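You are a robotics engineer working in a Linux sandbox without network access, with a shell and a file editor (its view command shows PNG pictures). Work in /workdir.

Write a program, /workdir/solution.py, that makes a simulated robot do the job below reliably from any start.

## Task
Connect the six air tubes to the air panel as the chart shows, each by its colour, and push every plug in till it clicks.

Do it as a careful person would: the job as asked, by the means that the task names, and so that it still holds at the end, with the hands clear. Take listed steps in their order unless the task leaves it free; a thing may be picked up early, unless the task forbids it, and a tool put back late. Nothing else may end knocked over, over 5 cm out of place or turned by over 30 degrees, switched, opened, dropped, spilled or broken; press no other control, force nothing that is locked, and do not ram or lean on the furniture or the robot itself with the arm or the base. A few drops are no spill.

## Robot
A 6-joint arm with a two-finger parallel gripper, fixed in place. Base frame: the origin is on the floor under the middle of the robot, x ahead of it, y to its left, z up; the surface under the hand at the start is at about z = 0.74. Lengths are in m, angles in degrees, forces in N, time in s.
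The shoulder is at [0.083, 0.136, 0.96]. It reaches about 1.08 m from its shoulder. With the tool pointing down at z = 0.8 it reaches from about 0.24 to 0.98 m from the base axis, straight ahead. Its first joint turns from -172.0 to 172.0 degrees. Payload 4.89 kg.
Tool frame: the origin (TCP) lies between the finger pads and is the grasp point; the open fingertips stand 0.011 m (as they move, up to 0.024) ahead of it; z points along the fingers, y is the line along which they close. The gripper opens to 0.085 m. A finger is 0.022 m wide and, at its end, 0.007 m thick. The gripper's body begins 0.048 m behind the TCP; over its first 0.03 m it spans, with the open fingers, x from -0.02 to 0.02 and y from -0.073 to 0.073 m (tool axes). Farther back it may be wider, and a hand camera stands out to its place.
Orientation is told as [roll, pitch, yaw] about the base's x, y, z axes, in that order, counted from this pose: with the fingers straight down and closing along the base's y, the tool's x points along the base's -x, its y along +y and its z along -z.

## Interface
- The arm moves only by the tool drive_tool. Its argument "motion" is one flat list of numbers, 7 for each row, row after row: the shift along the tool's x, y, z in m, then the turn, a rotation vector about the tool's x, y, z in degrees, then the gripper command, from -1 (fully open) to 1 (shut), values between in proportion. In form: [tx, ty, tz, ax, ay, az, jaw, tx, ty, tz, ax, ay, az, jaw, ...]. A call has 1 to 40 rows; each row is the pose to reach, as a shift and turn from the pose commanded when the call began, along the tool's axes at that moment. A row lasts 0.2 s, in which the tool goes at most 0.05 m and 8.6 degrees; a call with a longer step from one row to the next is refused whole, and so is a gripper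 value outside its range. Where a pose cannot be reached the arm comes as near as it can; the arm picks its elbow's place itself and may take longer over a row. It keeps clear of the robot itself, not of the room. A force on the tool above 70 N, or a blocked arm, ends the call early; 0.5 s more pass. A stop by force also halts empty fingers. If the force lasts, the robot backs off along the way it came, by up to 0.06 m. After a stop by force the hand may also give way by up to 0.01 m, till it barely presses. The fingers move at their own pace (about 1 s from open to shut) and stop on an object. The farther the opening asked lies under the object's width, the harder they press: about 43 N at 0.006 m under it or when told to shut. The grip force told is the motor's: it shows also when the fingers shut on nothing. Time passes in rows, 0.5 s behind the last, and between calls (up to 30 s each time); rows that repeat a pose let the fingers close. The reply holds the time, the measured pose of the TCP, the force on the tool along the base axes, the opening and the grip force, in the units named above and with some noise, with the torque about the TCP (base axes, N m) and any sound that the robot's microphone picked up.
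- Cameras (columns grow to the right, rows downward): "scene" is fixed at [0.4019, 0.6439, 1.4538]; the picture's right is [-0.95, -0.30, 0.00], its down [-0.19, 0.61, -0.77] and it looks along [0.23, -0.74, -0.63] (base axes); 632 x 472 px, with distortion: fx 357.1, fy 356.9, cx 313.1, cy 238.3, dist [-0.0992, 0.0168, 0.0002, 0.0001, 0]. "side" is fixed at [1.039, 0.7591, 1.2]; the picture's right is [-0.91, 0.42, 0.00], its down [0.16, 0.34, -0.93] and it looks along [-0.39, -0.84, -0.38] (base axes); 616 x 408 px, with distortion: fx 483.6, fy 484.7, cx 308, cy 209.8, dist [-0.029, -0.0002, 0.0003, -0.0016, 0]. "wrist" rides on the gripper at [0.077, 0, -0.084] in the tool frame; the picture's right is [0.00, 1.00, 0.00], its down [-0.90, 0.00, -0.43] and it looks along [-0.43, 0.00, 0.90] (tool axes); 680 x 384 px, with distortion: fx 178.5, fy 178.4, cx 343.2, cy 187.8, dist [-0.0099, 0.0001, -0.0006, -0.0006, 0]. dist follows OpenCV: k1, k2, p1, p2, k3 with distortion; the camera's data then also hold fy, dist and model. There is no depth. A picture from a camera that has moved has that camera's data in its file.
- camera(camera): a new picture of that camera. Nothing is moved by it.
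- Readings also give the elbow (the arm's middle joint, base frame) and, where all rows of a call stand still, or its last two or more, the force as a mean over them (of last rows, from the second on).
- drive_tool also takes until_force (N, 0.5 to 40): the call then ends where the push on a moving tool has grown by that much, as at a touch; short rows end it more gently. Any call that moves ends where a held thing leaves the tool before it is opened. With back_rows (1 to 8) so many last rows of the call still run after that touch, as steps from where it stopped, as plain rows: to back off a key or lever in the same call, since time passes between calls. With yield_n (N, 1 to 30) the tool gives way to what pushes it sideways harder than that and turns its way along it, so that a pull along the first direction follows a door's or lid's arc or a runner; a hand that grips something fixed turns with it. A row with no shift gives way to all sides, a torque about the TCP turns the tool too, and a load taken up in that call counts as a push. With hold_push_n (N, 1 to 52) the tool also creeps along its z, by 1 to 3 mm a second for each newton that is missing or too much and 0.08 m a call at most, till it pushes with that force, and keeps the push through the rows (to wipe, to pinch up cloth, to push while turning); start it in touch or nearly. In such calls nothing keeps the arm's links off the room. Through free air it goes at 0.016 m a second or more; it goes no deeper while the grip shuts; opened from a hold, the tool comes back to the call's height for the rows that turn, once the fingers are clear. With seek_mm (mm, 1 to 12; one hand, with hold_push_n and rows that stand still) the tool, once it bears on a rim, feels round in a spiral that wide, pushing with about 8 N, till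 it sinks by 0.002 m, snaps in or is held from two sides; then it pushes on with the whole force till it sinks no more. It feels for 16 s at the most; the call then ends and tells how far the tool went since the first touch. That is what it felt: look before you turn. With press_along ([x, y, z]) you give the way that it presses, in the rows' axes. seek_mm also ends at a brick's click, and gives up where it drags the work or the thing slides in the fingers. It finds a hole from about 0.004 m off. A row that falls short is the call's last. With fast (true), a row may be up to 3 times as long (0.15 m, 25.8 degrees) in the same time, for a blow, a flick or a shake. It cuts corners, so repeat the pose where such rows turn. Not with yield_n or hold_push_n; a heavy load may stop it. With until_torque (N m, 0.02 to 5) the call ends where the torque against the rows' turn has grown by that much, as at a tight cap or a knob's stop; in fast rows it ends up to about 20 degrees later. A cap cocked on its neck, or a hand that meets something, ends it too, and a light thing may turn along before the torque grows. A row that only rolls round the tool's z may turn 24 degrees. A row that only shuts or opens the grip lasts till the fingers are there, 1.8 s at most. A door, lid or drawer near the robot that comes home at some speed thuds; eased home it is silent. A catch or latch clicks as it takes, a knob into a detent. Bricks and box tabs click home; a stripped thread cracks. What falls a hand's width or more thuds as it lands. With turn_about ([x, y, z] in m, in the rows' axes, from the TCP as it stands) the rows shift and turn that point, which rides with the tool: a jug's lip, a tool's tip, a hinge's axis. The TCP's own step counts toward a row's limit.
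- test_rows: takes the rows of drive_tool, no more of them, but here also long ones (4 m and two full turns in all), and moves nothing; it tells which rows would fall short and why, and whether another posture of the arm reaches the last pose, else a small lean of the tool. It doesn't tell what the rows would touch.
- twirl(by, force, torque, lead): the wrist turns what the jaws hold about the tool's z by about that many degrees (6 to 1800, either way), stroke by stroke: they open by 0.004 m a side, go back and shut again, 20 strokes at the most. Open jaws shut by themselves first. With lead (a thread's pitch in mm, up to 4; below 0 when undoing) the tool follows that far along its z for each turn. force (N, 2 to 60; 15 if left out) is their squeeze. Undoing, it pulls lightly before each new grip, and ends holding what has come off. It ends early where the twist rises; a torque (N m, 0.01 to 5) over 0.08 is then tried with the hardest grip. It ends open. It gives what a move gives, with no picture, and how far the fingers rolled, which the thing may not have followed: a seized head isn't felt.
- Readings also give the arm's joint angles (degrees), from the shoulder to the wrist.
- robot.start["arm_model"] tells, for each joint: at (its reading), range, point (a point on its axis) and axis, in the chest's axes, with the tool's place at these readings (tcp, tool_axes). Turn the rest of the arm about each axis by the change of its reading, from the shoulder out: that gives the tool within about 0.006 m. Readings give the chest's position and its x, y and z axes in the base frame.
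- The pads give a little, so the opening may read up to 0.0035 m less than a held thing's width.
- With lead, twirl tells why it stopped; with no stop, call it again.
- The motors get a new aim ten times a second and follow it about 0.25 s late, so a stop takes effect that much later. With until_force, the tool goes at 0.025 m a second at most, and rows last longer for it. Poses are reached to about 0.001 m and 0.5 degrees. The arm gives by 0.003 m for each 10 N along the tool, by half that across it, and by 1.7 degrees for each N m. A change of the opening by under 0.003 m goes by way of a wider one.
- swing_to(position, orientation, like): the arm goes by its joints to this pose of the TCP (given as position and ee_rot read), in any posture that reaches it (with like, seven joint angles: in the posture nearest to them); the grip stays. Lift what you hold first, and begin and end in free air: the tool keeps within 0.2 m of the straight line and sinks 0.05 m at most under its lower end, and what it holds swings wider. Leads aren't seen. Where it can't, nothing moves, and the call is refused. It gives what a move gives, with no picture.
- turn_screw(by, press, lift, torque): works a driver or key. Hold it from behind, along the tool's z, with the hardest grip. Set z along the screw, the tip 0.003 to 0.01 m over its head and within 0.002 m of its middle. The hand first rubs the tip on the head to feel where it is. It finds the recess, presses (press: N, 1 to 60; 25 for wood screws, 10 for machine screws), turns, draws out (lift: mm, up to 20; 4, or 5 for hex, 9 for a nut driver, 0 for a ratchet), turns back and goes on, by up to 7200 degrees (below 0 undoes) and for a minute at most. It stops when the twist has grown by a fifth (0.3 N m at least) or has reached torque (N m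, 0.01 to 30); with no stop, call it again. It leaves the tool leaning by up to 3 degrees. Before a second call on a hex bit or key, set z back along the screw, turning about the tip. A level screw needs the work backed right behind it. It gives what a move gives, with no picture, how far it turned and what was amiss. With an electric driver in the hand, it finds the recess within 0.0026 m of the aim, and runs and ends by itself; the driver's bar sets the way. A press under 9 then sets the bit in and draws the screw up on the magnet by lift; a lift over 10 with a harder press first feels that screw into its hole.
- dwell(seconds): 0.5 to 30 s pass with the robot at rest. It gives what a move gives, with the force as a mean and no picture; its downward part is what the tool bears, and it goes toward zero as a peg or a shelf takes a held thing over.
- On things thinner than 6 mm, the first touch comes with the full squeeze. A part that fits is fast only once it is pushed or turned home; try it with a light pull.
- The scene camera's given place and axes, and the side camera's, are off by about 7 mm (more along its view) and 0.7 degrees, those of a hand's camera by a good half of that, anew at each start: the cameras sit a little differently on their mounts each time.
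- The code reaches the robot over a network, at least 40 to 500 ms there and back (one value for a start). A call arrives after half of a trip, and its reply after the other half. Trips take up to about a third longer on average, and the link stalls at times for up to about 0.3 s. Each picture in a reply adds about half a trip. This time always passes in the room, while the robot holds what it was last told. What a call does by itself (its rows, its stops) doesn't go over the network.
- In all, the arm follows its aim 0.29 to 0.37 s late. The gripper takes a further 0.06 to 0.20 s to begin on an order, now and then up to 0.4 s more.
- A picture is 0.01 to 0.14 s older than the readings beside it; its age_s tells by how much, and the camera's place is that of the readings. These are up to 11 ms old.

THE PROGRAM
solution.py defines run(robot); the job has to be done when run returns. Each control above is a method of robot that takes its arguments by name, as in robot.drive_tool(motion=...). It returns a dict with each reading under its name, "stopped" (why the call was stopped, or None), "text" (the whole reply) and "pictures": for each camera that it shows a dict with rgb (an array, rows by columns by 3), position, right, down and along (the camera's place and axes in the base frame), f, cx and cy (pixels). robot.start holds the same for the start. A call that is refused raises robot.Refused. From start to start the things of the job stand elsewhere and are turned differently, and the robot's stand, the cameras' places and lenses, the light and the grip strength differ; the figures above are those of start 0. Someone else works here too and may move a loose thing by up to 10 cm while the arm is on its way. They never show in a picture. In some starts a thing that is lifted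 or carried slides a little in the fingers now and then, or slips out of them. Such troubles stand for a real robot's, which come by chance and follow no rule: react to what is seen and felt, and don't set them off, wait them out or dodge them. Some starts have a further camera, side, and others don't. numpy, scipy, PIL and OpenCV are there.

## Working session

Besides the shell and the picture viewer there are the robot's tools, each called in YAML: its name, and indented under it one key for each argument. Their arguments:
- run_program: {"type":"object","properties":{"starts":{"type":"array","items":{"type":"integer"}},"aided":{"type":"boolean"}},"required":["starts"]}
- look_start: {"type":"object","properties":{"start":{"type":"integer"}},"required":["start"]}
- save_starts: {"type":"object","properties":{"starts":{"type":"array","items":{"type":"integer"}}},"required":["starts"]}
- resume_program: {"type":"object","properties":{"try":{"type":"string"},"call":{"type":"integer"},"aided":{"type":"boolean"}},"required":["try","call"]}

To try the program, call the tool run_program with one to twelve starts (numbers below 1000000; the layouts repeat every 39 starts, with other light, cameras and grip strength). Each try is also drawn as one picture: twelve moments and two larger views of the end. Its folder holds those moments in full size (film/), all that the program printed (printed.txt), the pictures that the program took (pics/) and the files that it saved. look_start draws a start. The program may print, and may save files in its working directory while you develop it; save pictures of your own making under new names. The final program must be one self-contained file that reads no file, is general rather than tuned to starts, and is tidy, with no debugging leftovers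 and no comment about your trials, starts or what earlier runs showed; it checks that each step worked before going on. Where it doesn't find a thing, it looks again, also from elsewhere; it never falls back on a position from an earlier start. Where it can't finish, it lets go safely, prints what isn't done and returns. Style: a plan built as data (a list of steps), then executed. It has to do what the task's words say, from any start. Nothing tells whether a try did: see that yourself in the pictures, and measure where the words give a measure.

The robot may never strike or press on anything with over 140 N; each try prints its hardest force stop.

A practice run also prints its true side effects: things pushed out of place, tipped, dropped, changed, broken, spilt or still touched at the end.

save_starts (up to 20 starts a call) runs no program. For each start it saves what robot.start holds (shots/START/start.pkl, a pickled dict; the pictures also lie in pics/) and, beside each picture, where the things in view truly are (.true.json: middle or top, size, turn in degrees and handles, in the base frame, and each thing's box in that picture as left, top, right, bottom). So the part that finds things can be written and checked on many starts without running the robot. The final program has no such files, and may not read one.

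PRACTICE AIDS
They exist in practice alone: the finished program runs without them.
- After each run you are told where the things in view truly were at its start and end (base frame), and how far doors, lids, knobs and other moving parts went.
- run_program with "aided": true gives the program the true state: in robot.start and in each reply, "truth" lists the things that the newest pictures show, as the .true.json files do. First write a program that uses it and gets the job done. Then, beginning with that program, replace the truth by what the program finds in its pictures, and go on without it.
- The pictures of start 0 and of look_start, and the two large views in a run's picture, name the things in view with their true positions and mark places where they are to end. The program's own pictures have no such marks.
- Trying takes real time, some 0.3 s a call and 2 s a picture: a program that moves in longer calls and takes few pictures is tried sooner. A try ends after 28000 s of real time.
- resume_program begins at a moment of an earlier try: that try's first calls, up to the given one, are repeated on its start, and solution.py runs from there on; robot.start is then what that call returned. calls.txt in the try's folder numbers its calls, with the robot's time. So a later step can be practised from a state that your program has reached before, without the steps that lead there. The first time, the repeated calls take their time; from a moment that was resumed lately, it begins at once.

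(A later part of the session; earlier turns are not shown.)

View /workdir/view/a.png

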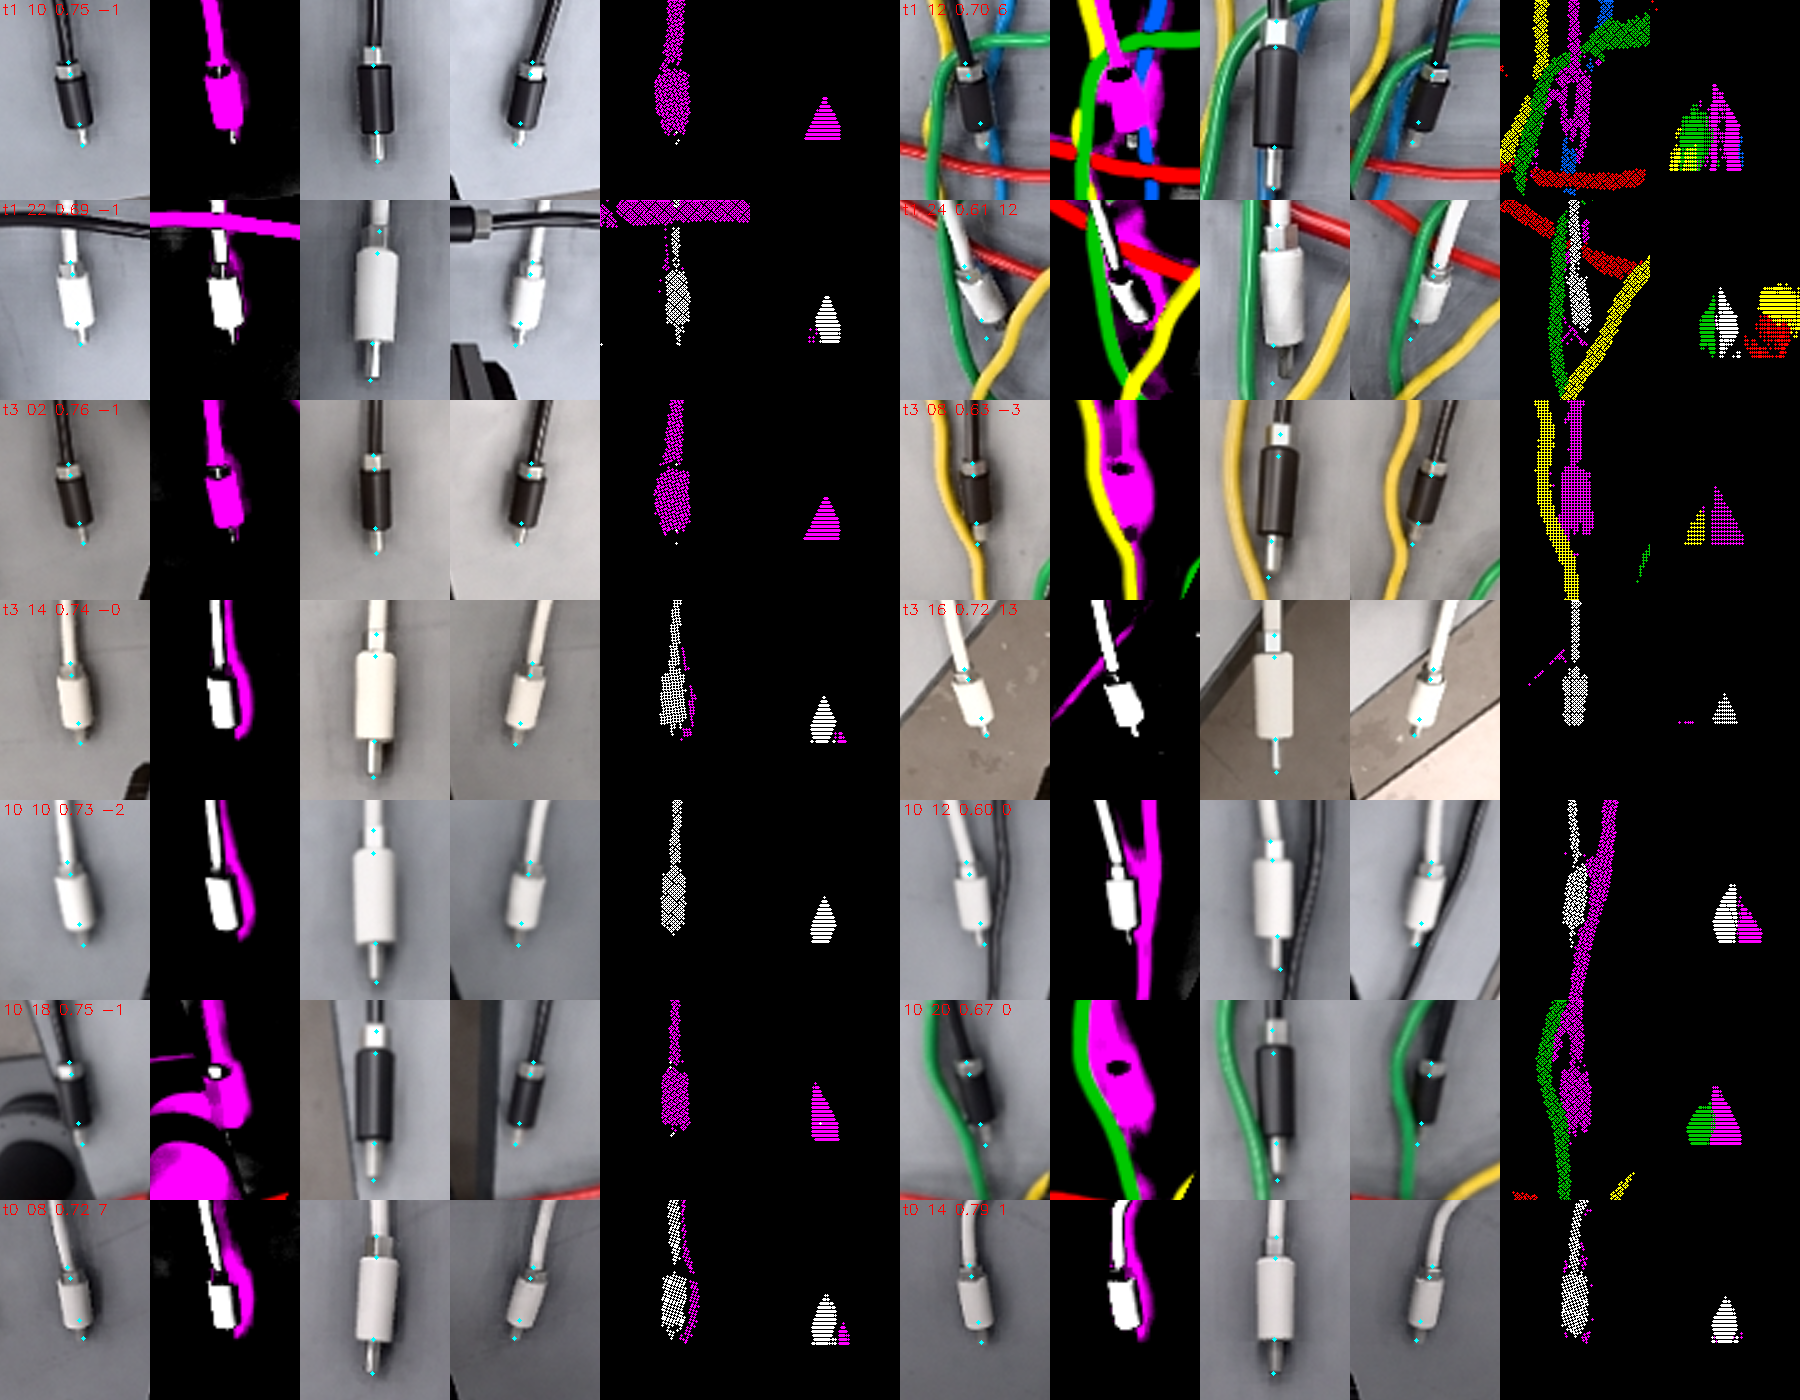

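```bash
cd /workdir; cat dev/p1.py
```

```text
"""Connects the six air tubes to the air panel as its chart shows."""
from collections import namedtuple

import cv2
import numpy as np
from scipy.optimize import least_squares
from scipy.spatial import cKDTree
from scipy.spatial.transform import Rotation

# The panel: each port's place along the row, to the left of its middle as one faces it (m).
PORTS = {
    "REGULATOR OUT": 0.3, "PRESS DOWN": 0.2225, "PRESS UP": 0.1675,
    "VALVE P": 0.0875, "VALVE A": 0.0525, "VALVE B": 0.0175,
    "VALVE C": -0.0175, "VALVE D": -0.0525, "VALVE E": -0.0875,
    "FLAP FOLD": -0.1675, "FLAP BACK": -0.2225, "EJECTOR AIR": -0.3,
}
# The chart: each tube's left and right port.
CHART = {
    "black": ("REGULATOR OUT", "VALVE P"),
    "blue": ("PRESS DOWN", "VALVE B"),
    "white": ("PRESS UP", "VALVE A"),
    "red": ("VALVE E", "FLAP FOLD"),
    "green": ("VALVE C", "FLAP BACK"),
    "yellow": ("VALVE D", "EJECTOR AIR"),
}
ROW = np.array(list(PORTS.values()))
TABLE_Z = 0.74
PORT_HEIGHT = 0.035
RING_RADII = (0.005, 0.010)

UP = np.array([0.0, 0.0, 1.0])
TOOL_DOWN = np.diag([-1.0, 1.0, -1.0])
FULL_OPENING = 0.085


class Trouble(Exception):
    """A step did not work."""


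# ---------------------------------------------------------------- geometry

def unit(v):
    return v / np.linalg.norm(v, axis=-1, keepdims=True)


def heading(yaw):
    return np.array([np.cos(np.radians(yaw)), np.sin(np.radians(yaw)), 0.0])


def yaw_of(v):
    return np.degrees(np.arctan2(v[1], v[0]))


def wrap(angle, about=0.0):
    return (angle - about + 180.0) % 360.0 - 180.0 + about


def tool_axes(angles):
    return Rotation.from_euler("xyz", angles, degrees=True).as_matrix() @ TOOL_DOWN


class Panel:
    """The panel's frame: `middle` of the row of ports, `inward` through its face, `left` along it."""

    def __init__(self, middle, yaw):
        self.middle, self.yaw = np.array(middle, float), yaw
        self.inward, self.left = heading(yaw), heading(yaw + 90)
        self.table_z = self.middle[2] - PORT_HEIGHT

    def point(self, left, front, height):
        """The point so far to the left, in front of the face and over the table."""
        left, front, height = (np.asarray(v, float)[..., None] for v in (left, front, height))
        return self.middle + left * self.left - front * self.inward + (height - PORT_HEIGHT) * UP

    def local(self, point):
        d = np.asarray(point) - self.middle
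        return np.stack([d @ self.left, -d @ self.inward, d[..., 2] + PORT_HEIGHT], -1)

    def port(self, name):
        return self.point(PORTS[name], 0.0, PORT_HEIGHT)


class View:
    """A picture and its camera; `mount` corrects the camera's given place and axes."""

    def __init__(self, picture, mount=np.zeros(6)):
        self.picture, self.rgb = picture, picture["rgb"]
        a, _, b = np.linalg.svd(np.array([picture[k] for k in ("right", "down", "along")], float).T)
        self.origin = np.array(picture["position"], float) + a @ b @ mount[:3]
        self.axes = a @ b @ Rotation.from_rotvec(mount[3:]).as_matrix()
        self.focal = np.array([picture["f"], picture.get("fy", picture["f"])])
        self.centre = np.array([picture["cx"], picture["cy"]])
        self.dist = np.array(picture.get("dist", np.zeros(5)), float)

    def project(self, points):
        """Pixels of points; those behind or far beside the camera land outside the picture."""
        q = (np.asarray(points) - self.origin) @ self.axes
        depth = np.maximum(q[..., 2], 1e-3)
        x, y = q[..., 0] / depth, q[..., 1] / depth
        k1, k2, p1, p2, k3 = self.dist
        r = np.minimum(x * x + y * y, 5.5)
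        gain = 1 + r * (k1 + r * (k2 + r * k3))
        u = x * gain + 2 * p1 * x * y + p2 * r + 2 * p2 * np.minimum(x * x, r)
        v = y * gain + 2 * p2 * x * y + p1 * r + 2 * p1 * np.minimum(y * y, r)
        return np.stack([u, v], -1) * self.focal + self.centre

    def rays(self, pixels):
        flat = (np.reshape(pixels, (-1, 1, 2)).astype(float) - self.centre) / self.focal
        flat = cv2.undistortPoints(flat, np.eye(3), self.dist).reshape(-1, 2)
        return unit(np.c_[flat, np.ones(len(flat))] @ self.axes.T)

    def sample(self, image, points, outside=0.0):
        """The image's values where a 2-D array of points is seen."""
        pixels = np.clip(self.project(points), -99, 9999).astype(np.float32)
        return cv2.remap(image, pixels[..., 0], pixels[..., 1], cv2.INTER_LINEAR,
                         borderMode=cv2.BORDER_CONSTANT, borderValue=(outside,) * 4)

    def pick(self, image, points):
        """The image's pixels in which a list of points is seen; 0 outside the picture."""
        column, row = np.rint(np.clip(self.project(points), -1, 9999)).astype(np.int32).T
        inside = (column >= 0) & (column < image.shape[1]) & (row >= 0) & (row < image.shape[0])
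        values = np.zeros((len(points),) + image.shape[2:], image.dtype)
        values[inside] = image[row[inside], column[inside]]
        return values


# ---------------------------------------------------------------- the arm

class Arm:
    """Moves the tool. Poses are a position and [roll, pitch, yaw], with the yaw counted on past 180."""

    def __init__(self, robot):
        self.robot, self.model = robot, robot.start["arm_model"]
        self.opening = FULL_OPENING
        self.mount = np.zeros(6)
        self.angles = np.zeros(3)
        self.read(robot.start)
        self.chest = np.array(robot.start["chest position"])
        self.chest_axes = np.array(robot.start["chest axes"]).T

    def read(self, reply):
        self.reply = reply
        self.position = np.array(reply["position"], float)
        self.angles = wrap(np.array(reply["ee_rot"], float), self.angles)
        self.axes = tool_axes(self.angles)
        self.force = np.array(reply.get("mean force", reply["force"]), float)
        self.width = reply["grip_width"]

    def reaches(self, position, angles):
        """Whether the joints take this pose with room to spare (inverse kinematics on the arm's model)."""
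        model = self.model
        target = (position - self.chest) @ self.chest_axes
        goal = self.chest_axes.T @ tool_axes(angles)
        axes, points, rest = (np.array(model[k], float) for k in ("axis", "point", "at"))
        low, high = np.array(model["range"], float).T
        spare = np.where(high > low, 4.0, 0.0)
        spare[3] = 16.0
        joints = np.array([yaw_of(target) - 12, 35.0, 0.0, 80.0, 115.0, 90.0, 0.0])
        joints[6] = joints[0] - angles[2]
        for _ in range(25):
            turn, shift, lines = np.eye(3), np.zeros(3), []
            steps = Rotation.from_rotvec(axes * np.radians(joints - rest)[:, None]).as_matrix()
            for axis, point, step in zip(axes, points, steps):
                lines.append((turn @ axis, turn @ point + shift))
                turn, shift = turn @ step, shift + turn @ (point - step @ point)
            tcp = turn @ model["tcp"] + shift
            twist = Rotation.from_matrix(goal @ (turn @ np.transpose(model["tool_axes"])).T).as_rotvec()
            error = np.r_[target - tcp, 0.3 * twist]
            if np.linalg.norm(error) < 5e-4:
                return True
            spin, through = np.array(lines).transpose(1, 0, 2)
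            jacobian = np.c_[np.cross(spin, tcp - through), 0.3 * spin].T
            change = np.linalg.solve(jacobian.T @ jacobian + 1e-4 * np.eye(7), jacobian.T @ error)
            joints = np.clip(joints + np.clip(np.degrees(change), -20, 20), low + spare, high - spare)
        return False

    def drive(self, poses, **options):
        """Runs one row for each pose, in as many calls as that takes; False if it was stopped."""
        jaw = float(np.clip(1 - 2 * self.opening / FULL_OPENING, -1, 1))
        origin, axes = self.position, self.axes
        for first in range(0, len(poses), 40):
            rows = []
            for position, angles in poses[first:first + 40]:
                turn = Rotation.from_matrix(axes.T @ tool_axes(angles)).as_rotvec(degrees=True)
                rows += [*(position - origin) @ axes, *turn, jaw]
            reply = self.robot.drive_tool(motion=[float(v) for v in rows], **options)
            origin, axes, self.angles = position, tool_axes(angles), np.array(angles, float)
            self.read(reply)
            if reply["stopped"]:
                return False
        return True

    def follow(self, waypoints, step=0.04, turn=7.5, rest=1, **options):
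        """Goes through the waypoints in straight lines and stays `rest` rows at the last."""
        poses = [(self.position, self.angles)]
        for position, angles in waypoints:
            start, begin = poses[-1]
            swing = np.asarray(angles) - begin
            degrees = np.hypot(swing[1], abs(swing[0]) + abs(swing[2]))
            count = max(1, int(np.ceil(max(np.linalg.norm(position - start) / step, degrees / turn))))
            poses += [(start + (position - start) * k / count, begin + swing * k / count)
                      for k in range(1, count + 1)]
        return self.drive(poses[1:] + poses[-1:] * rest, **options)

    def move(self, position, angles=None, **options):
        return self.follow([(position, self.angles if angles is None else angles)], **options)

    def shift(self, by, **options):
        return self.move(self.position + by, **options)

    def grip(self, opening):
        self.opening = opening
        self.drive([(self.position, self.angles)])

    def look(self, camera="wrist"):
        picture = self.robot.camera(camera=camera)["pictures"][camera]
        return View(picture, self.mount if camera == "wrist" else np.zeros(6))

    def look_from(self, position, angles):
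        """A picture from this pose, or from the nearest place towards the robot that the arm reaches."""
        position = np.array(position, float)
        while not self.reaches(position, angles) and np.hypot(*position[:2]) > 0.45:
            position -= 0.02 * heading(yaw_of(position))
        self.move(position, angles, rest=2)
        return self.look()


# ---------------------------------------------------------------- finding the panel

def balanced(rgb):
    """The picture without its colour cast; most of the room is grey."""
    image = rgb.astype(np.float32)
    pixels = image[::4, ::4].reshape(-1, 3)
    grey = np.median(pixels[(pixels.min(1) > 40) & (pixels.max(1) < 250)], axis=0)
    return image * (grey.mean() / grey).astype(np.float32)


def blueness(rgb):
    image = balanced(rgb)
    return np.clip(image[..., 2] - image[..., 0], 0, None)


def floor_plan(middle, half, cell, z):
    """A square of points at height z."""
    y, x = np.meshgrid(*[np.arange(-half, half, cell)] * 2, indexing="ij")
    return np.stack([middle[0] + x, middle[1] + y, np.full_like(x, z)], -1)


def guess_panel(views):
    """A rough panel from where the pictures agree on the red, green and yellow tubes before it."""
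    grid = floor_plan((0.3, 0.0), 1.0, 0.004, TABLE_Z + 0.005)
    votes = np.zeros(grid.shape[:2] + (3,))
    for view in views:
        r, g, b = np.moveaxis(balanced(view.rgb), -1, 0)
        tints = np.stack([r - np.maximum(g, b), g - np.maximum(r, b), np.minimum(r, g) - b], -1)
        strong = (tints > np.array([0.4, 0.2, 0.3]) * (np.maximum(r, g) + 25)[..., None]).astype(np.float32)
        votes += cv2.dilate(view.sample(strong, grid), np.ones((7, 7))) > 0.3
    votes[np.hypot(grid[..., 0], grid[..., 1]) > 1.15] = 0
    weight = (votes >= max(1, min(2, votes.max()))).sum(-1).astype(np.float32)
    if weight.sum() < 50:
        return None
    crowd = cv2.GaussianBlur(weight, (0, 0), 25)
    peak = grid[np.unravel_index(crowd.argmax(), crowd.shape)]
    points = grid[(weight > 0) & (np.linalg.norm(grid - peak, axis=-1) < 0.35)]
    middle = points.mean(0)
    across = np.r_[np.linalg.eigh(np.cov(points[:, :2].T))[1][:, 0], 0.0]
    across *= np.sign(across @ middle)
    return Panel(np.r_[middle[:2], TABLE_Z + PORT_HEIGHT] + 0.11 * across, yaw_of(across))


def match_panel(view, guess):
    """The panel whose row of blue rings fits the picture best, and how many rings are seen there."""
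    cell, blue = 0.003, blueness(view.rgb)
    front, left = np.meshgrid(np.arange(-0.3, 0.3, cell), np.arange(-0.6, 0.6, cell), indexing="ij")
    best = (-1.0, None)
    for yaw in guess.yaw + np.arange(-60, 60.1, 1.0):
        frame = Panel(guess.middle, yaw)
        plan = cv2.blur(view.sample(blue, frame.point(left, front, PORT_HEIGHT)), (3, 3))
        spots = np.clip((plan - np.maximum(np.roll(plan, 6, 1), np.roll(plan, -6, 1))) / 15, 0, 1)
        score = cv2.blur(sum(np.roll(spots, -round(u / cell), 1) for u in ROW), (2, 2), anchor=(0, 0))
        at = np.unravel_index(score.argmax(), score.shape)
        if score[at] > best[0]:
            best = (score[at], Panel(frame.point(left[at] + cell / 2, front[at] + cell / 2, PORT_HEIGHT), yaw))
    return best[1], best[0]


def find_rings(view, panel, reach):
    """(port number, pixel) of each whole ring that is seen within `reach` of where it should be."""
    cell, blue, found = 0.0005, blueness(view.rgb), []
    radius = cell * np.hypot(*np.mgrid[-27:28, -27:28])
    pattern = cv2.GaussianBlur(((radius > RING_RADII[0]) & (radius < RING_RADII[1])).astype(np.float32), (0, 0), 2)
    span = round(reach / cell)
    up, left = cell * np.mgrid[-27 - span:28 + span, -27 - span:28 + span]
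    for number, u in enumerate(ROW):
        ray = panel.point(u, 0, PORT_HEIGHT) - view.origin
        if ray @ panel.inward < 0.33 * np.linalg.norm(ray):
            continue
        patch = view.sample(blue, panel.point(u + left, 0, PORT_HEIGHT + up))
        match = cv2.matchTemplate(patch, pattern, cv2.TM_CCOEFF_NORMED)
        i, j = np.unravel_index(match.argmax(), match.shape)
        if match[i, j] < 0.72 or patch.max() < 15 or not (0 < i < 2 * span and 0 < j < 2 * span):
            continue
        di, dj = ((a - c) / (2 * (a - 2 * b + c)) for a, b, c in (match[i - 1:i + 2, j], match[i, j - 1:j + 2]))
        centre = panel.point(u + (j + dj - span) * cell, 0, PORT_HEIGHT + (i + di - span) * cell)
        found.append((number, view.project(centre)))
    return found


def fit_panel(pictures, panel, mount, reach):
    """Fits the panel and the hand camera's mount to the rings; also gives each ring's error in pixels."""
    rings = [find_rings(View(picture, mount), panel, reach) for picture in pictures]
    seen = [(picture, *map(np.array, zip(*found))) for picture, found in zip(pictures, rings) if found]
    if not seen:
        raise Trouble("no ports are seen")
    usual = np.r_[np.zeros(6), TABLE_Z + PORT_HEIGHT]
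    spread = np.array([0.006, 0.006, 0.008, 0.01, 0.01, 0.01, 0.01])

    def errors(x):
        ports = Panel(x[6:9], x[9]).point(ROW, 0, PORT_HEIGHT)
        pixels = [(View(picture, x[:6]).project(ports[numbers]) - at).ravel() for picture, numbers, at in seen]
        return np.concatenate(pixels + [0.2 * (np.r_[x[:6], x[8]] - usual) / spread])

    fit = least_squares(errors, np.r_[mount, panel.middle, panel.yaw], loss="soft_l1", f_scale=0.3,
                        x_scale=[1e-3] * 9 + [0.1])
    return Panel(fit.x[6:9], fit.x[9]), fit.x[:6], np.hypot(*fit.fun[:-7].reshape(-1, 2).T)


def locate_panel(arm, views):
    """Finds the panel to a centimetre, looking from more places if the first doesn't show it."""
    high = max(arm.position[2], TABLE_Z + 0.34)
    bearings = [0, -45, 45, -90, 90]
    places = [(0, 0.22, 0), (0.12, 0.25, -20), (-0.12, 0.25, 20), (0, 0.3, 45), (0, 0.3, -45)]
    while bearings and places:
        guess = guess_panel(views)
        if guess is None:
            bearing = bearings.pop(0)
            views.append(arm.look_from(0.5 * heading(bearing) + high * UP, (0, 0, bearing)))
            continue
        left, front, turn = places.pop(0)
        spot, angles = guess.point(left, front, 0.2), (0, -5, guess.yaw + turn)
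        arm.move(np.r_[spot[:2], max(arm.position[2], spot[2])], angles, rest=0)
        views.append(arm.look_from(spot, angles))
        panel, rings = match_panel(views[-1], guess)
        if rings >= 7.0:
            return panel
    raise Trouble("the panel is not seen")


def calibrate(arm, panel):
    """Measures the panel and the hand camera's mount together, from views at many angles."""
    # left, front, height, roll, pitch, turn
    stations = [(0.0, 0.13, 0.13, 0, -30, 0), (0.17, 0.1, 0.13, 15, -20, 35), (0.2, 0.09, 0.12, 0, 0, -30),
                (0.05, 0.15, 0.13, 0, 0, -80), (-0.2, 0.1, 0.13, -15, -20, -35), (-0.2, 0.09, 0.12, 0, 0, 30),
                (-0.05, 0.15, 0.13, 0, 0, 80)]
    pictures = []
    for extra in (0.0, 0.03, -0.03):
        for left, front, height, roll, pitch, turn in stations:
            view = arm.look_from(panel.point(left + extra, front, height), (roll, pitch, panel.yaw + turn))
            pictures.append(view.picture)
            panel, arm.mount, errors = fit_panel(pictures, panel, arm.mount, 0.016)
        for reach in (0.006, 0.003):
            panel, arm.mount, errors = fit_panel(pictures, panel, arm.mount, reach)
        if (errors < 0.6).sum() >= 28 and np.median(errors) < 0.4:
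            return panel
    raise Trouble("the ports can't be measured")
```

```bash
cd /workdir; cat dev/p2.py
```

```text
# ---------------------------------------------------------------- finding the plugs

COLOURS = list(CHART)
SLEEVE_RADIUS, SLEEVE_HALF, TIP_END, NUT_END = 0.007, 0.013, 0.025, 0.019
LOOK_OPENING = 0.024
# What the hand camera sees of the gripper: the fingers and the body, in tool axes, one side of each.
GRIPPER_OUTLINES = [[(0.013, 0.022, 0.027), (0.013, 0.026, -0.02), (-0.013, 0.024, 0.027)],
                    [(0.016, 0.03, -0.012), (0.021, 0.062, -0.05), (0.02, 0.07, -0.075)]]

# A plug: the middle of its sleeve, the way its tip points and how well it fits the pictures.
Plug = namedtuple("Plug", "colour centre axis fit")


def ramp(value, low, high):
    return np.clip((value - low) / (high - low), 0, 1)


def disc(size):
    return cv2.getStructuringElement(cv2.MORPH_ELLIPSE, (int(size) | 1,) * 2)


class Sight:
    """A hand camera's picture as maps: how much each pixel is of each tube's colour."""

    def __init__(self, view, panel, tool_position, tool_axes_now):
        self.view = view
        raw = view.rgb.astype(np.float32)
        self.open = np.ones(raw.shape[:2], np.float32)
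        for outline in GRIPPER_OUTLINES:
            corners = np.r_[outline, np.multiply(outline, (1, -1, 1))] @ tool_axes_now.T + tool_position
            cv2.fillConvexPoly(self.open, cv2.convexHull(view.project(corners).astype(np.int32)), 0)
        left, front = np.meshgrid(np.arange(-0.4, 0.4, 0.005), np.arange(0.02, 0.23, 0.005))
        table = view.sample(np.dstack([raw, self.open]), panel.point(left, front, 0)).reshape(-1, 4)
        table = table[table[:, 3] > 0.99, :3]
        table = np.median(table if len(table) > 50 else raw.reshape(-1, 3), axis=0) + 1
        image = raw / table
        r, g, b = np.moveaxis(image, -1, 0)
        most, least = image.max(-1), image.min(-1)
        sleeve = 2 * SLEEVE_RADIUS * view.focal[0] / (view.origin[2] - panel.table_z)
        ground = cv2.medianBlur(np.uint8(np.clip(g, 0.3, 2.0) * 100), int(4 * sleeve) | 1).astype(np.float32) / 100
        light = np.minimum(ground, cv2.morphologyEx(most, cv2.MORPH_CLOSE, disc(2.4 * sleeve))) + 0.02
        dim = np.maximum(np.minimum(cv2.dilate(ground, disc(3 * sleeve)), 1.08), ground)
        dim = np.maximum(dim, cv2.morphologyEx(least, cv2.MORPH_OPEN, disc(2.4 * sleeve)))
        full = np.maximum(np.minimum(1.45 * dim, 255 / table.max()), dim + 0.1)
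        matt = cv2.morphologyEx(most, cv2.MORPH_OPEN, disc(0.4 * sleeve))
        maps = {
            "red": ramp((r - np.maximum(g, b)) / (most + 0.3), 0.12, 0.38),
            "green": ramp((g - np.maximum(r, b)) / (most + 0.3), 0.06, 0.24),
            "blue": ramp(np.minimum(b - r, 4 * (b - g)) / (most + 0.3), 0.15, 0.45),
            "yellow": ramp(np.minimum(np.minimum(r, g) - b, 3 * (g - 0.55 * r)) / (most + 0.3), 0.12, 0.36),
            "white": ramp((least - dim) / (full - dim), 0.1, 0.7) * ramp(least / (most + 0.01), 0.7, 0.82),
            "black": ramp(matt / light, 0.75, 0.45) * ramp(most - least, 0.3, 0.15),
        }
        self.maps = np.dstack([maps[colour] * self.open for colour in COLOURS]).astype(np.float32)
        self.empty = np.uint8((self.maps.max(-1) < 0.25) & (self.open > 0))
        self.layers = {colour: np.dstack([self.maps[..., k], np.delete(self.maps, k, -1).max(-1), self.open])
                       for k, colour in enumerate(COLOURS)}


def plug_pattern():
    """Spots on and round a plug's outline: along, across (mm), the radius that lengthens them
    in a slanting view, and a weight that is positive where the plug's colour has to be."""
    spots = [(s, t, 0, 1.0) for s in (-10, -3.5, 3.5, 10) for t in (-6, -4, 0, 4, 6)]
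    spots += [(s, t, 0, -1.0) for s in (-10, -3.5, 3.5, 10) for t in (-10, -8, 8, 10)]
    for end in (-1, 1):
        spots += [(12 * end, t, 5.4 * end, 1.0) for t in (-4.5, 4.5)]
        spots += [(s * end, t, 5.4 * end, -1.0) for s in (14, 16) for t in (-4.5, 4.5)]
    spots += [(s, 0, 7, -1.0) for s in (16, 21)] + [(s, 0, 3, -2.0) for s in (30, 35, 40)] + [(-16, 0, -6, -1.0)]
    spots += [(-s, t, -5, 1.2) for s in (22, 27, 32) for t in (-1.5, 1.5)]
    spots += [(-s, t, -5, -0.7) for s in (22, 27, 32) for t in (-6, 6)]
    along, across, bulge, weight = np.array(spots).T
    weight = np.where(weight > 0, weight / weight[weight > 0].sum(), weight / -weight[weight < 0].sum())
    return along / 1000, across / 1000, bulge / 1000, weight


PLUG_PATTERN = plug_pattern()


def plug_fit(sights, colour, centres, axes):
    """How well plugs at these places fit the pictures (1 at best, 0 for nothing there)."""
    along, across, bulge, weight = PLUG_PATTERN
    total, trust, count = (np.zeros(len(centres)) for _ in range(3))
    for sight in sights:
        ray = centres - sight.view.origin
        distance = np.linalg.norm(ray, axis=1)
        side = np.cross(axes, ray / distance[:, None])
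        sine = np.maximum(np.linalg.norm(side, axis=1), 0.2)
        stretch = along + bulge * np.sqrt(np.maximum(1 / sine ** 2 - 1, 0))[:, None]
        points = centres[:, None] + stretch[..., None] * axes[:, None] + across[:, None] * (side / sine[:, None])[:, None]
        own, other, seen = np.moveaxis(sight.view.sample(sight.layers[colour], points), -1, 0)
        own = own + 0.35 * other * (1 - own) * (weight > 0)
        visible = ramp(seen.mean(1), 0.85, 1.0) * ramp(sine, 0.35, 0.55)
        share = visible * (sine / distance) ** 2
        total, trust, count = total + share * (own @ weight), trust + share, count + visible
    return total / (trust + 1e-9) * ramp(count, 0, min(1.5, len(sights)))


def refine_plug(sights, panel, plug, reach=0.004, swing=0.25):
    """The best fitting plug near this one. It can't be in the table and is likelier to lie flat on it."""
    random = np.random.default_rng(0)
    centre, axis = plug.centre, plug.axis
    for scale in 0.72 ** np.arange(9):
        centres = centre + reach * scale * random.normal(size=(160, 3))
        axes = unit(axis + swing * scale * random.normal(size=(160, 3)))
        centres[0], axes[0] = centre, axis
        lift = centres[:, 2] - panel.table_z - SLEEVE_RADIUS
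        afloat = np.minimum(np.hypot(lift / 0.006, axes[:, 2] / 0.25), 1)
        value = plug_fit(sights, plug.colour, centres, axes) - 0.02 * afloat
        best = np.argsort(-value)[:10]
        centre, axis = centres[best].mean(0), unit(axes[best].mean(0))
    return Plug(plug.colour, centre, axis, plug_fit(sights, plug.colour, centre[None], axis[None])[0])


def carve(sights, points):
    """For each colour, those of the points at which every picture shows it, or another tube before it."""
    for sight in sights:
        points = points[sight.view.pick(sight.empty, points) == 0]
    seen = np.array([sight.view.pick(sight.open, points) for sight in sights])[..., None]
    shown = np.array([sight.view.pick(sight.maps, points) for sight in sights])
    votes, count = (shown > 0.4).sum(0), seen.sum(0)
    return {colour: points[there] for colour, there in zip(COLOURS, ((votes >= 3) & (votes >= 0.6 * count)).T)}


def thick_spots(cloud):
    """The points of a cloud that have most others round them, apart from each other."""
    if not len(cloud):
        return []
    crowd = cKDTree(cloud).query_ball_point(cloud, SLEEVE_RADIUS + 0.001, return_length=True)
    spots = []
    while crowd.max() > 0 and len(spots) < 10:
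        spots.append(cloud[crowd.argmax()])
        crowd[np.linalg.norm(cloud - spots[-1], axis=1) < 0.02] = 0
    return spots


class Scene:
    """The tubes as a set of pictures shows them at the points of a lattice."""

    def __init__(self, sights, panel, lattice, voxel):
        self.sights, self.panel, self.voxel = sights, panel, voxel
        self.clouds = carve(sights, lattice[panel.local(lattice)[:, 1] > 0.004])
        self.found = {}

    def others(self, colour):
        return np.concatenate([cloud for name, cloud in self.clouds.items() if name != colour])

    def plugs(self, colour):
        """The plugs of this colour that aren't in a port, the best seen first."""
        if colour not in self.found:
            yaw, pitch = np.radians(np.mgrid[0:360:12, -54:55:18].reshape(2, -1))
            axes = np.tile(np.c_[np.cos(yaw) * np.cos(pitch), np.sin(yaw) * np.cos(pitch), np.sin(pitch)], (3, 1))
            slides = np.repeat([-0.005, 0, 0.005], len(yaw))[:, None] * axes
            found = []
            for spot in thick_spots(self.clouds[colour]):
                value = plug_fit(self.sights, colour, spot + slides, axes) - 0.05 * abs(axes[:, 2])
                best = value.argmax()
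                if value[best] > 0.3:
                    found.append(refine_plug(self.sights, self.panel, Plug(colour, spot + slides[best], axes[best], 0)))
            self.found[colour] = plugs = []
            for plug in sorted(found, key=lambda plug: -plug.fit):
                loose = self.panel.local(plug.centre)[1] > 0.012 and not self.in_port(plug)
                if loose and all(np.linalg.norm(plug.centre - other.centre) > 0.018 for other in plugs):
                    plugs.append(plug)
        return self.found[colour]

    def in_port(self, plug):
        left, front, height = self.panel.local(plug.centre)
        return front < 0.03 and abs(height - PORT_HEIGHT) < 0.008 and abs(ROW - left).min() < 0.008


def sight_from(arm, panel, position, angles):
    view = arm.look_from(position, angles)
    return Sight(view, panel, arm.position, arm.axes)


def survey(arm, panel):
    """The whole table before the panel, from a row of places at its edge and one over the ports."""
    stations = [(left, 0.17, 0.185, -12, 0) for left in np.linspace(0.38, -0.42, 5)]
    stations += [(left, 0.03, 0.166, 0, -90) for left in np.linspace(-0.45, 0.35, 5)]
    here = panel.local(arm.position)[0]
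    first = int(np.argmin([abs(left - here) for left, *_ in stations[:5]]))
    sights = [sight_from(arm, panel, panel.point(left, front, height), (0, pitch, panel.yaw + turn))
              for left, front, height, pitch, turn in stations[first:] + stations[:first]]
    lattice = panel.point(*np.mgrid[-0.56:0.5:0.0025, 0.005:0.34:0.0025, 0.001:0.09:0.003].reshape(3, -1))
    return Scene(sights, panel, lattice, 0.0025 * 0.0025 * 0.003)


def inspect(arm, panel, spot, yaw):
    """What lies round this spot, from four near places with the tool at this yaw."""
    sights = []
    for along, across in ((-0.02, 0.085), (0.11, 0.0), (-0.02, -0.085), (-0.005, 0.0)):
        left, front, height = panel.local(spot + along * heading(yaw) + across * heading(yaw + 90))
        place = panel.point(left, max(front, 0.0), max(0.115, height + 0.075))
        sights.append(sight_from(arm, panel, place, (0, 0, yaw)))
    lattice = np.mgrid[-0.06:0.06:0.0015, -0.06:0.06:0.0015, 0.001:0.09:0.002].reshape(3, -1).T
    return Scene(sights, panel, lattice + np.r_[spot[:2], panel.table_z], 0.0015 * 0.0015 * 0.002)
```

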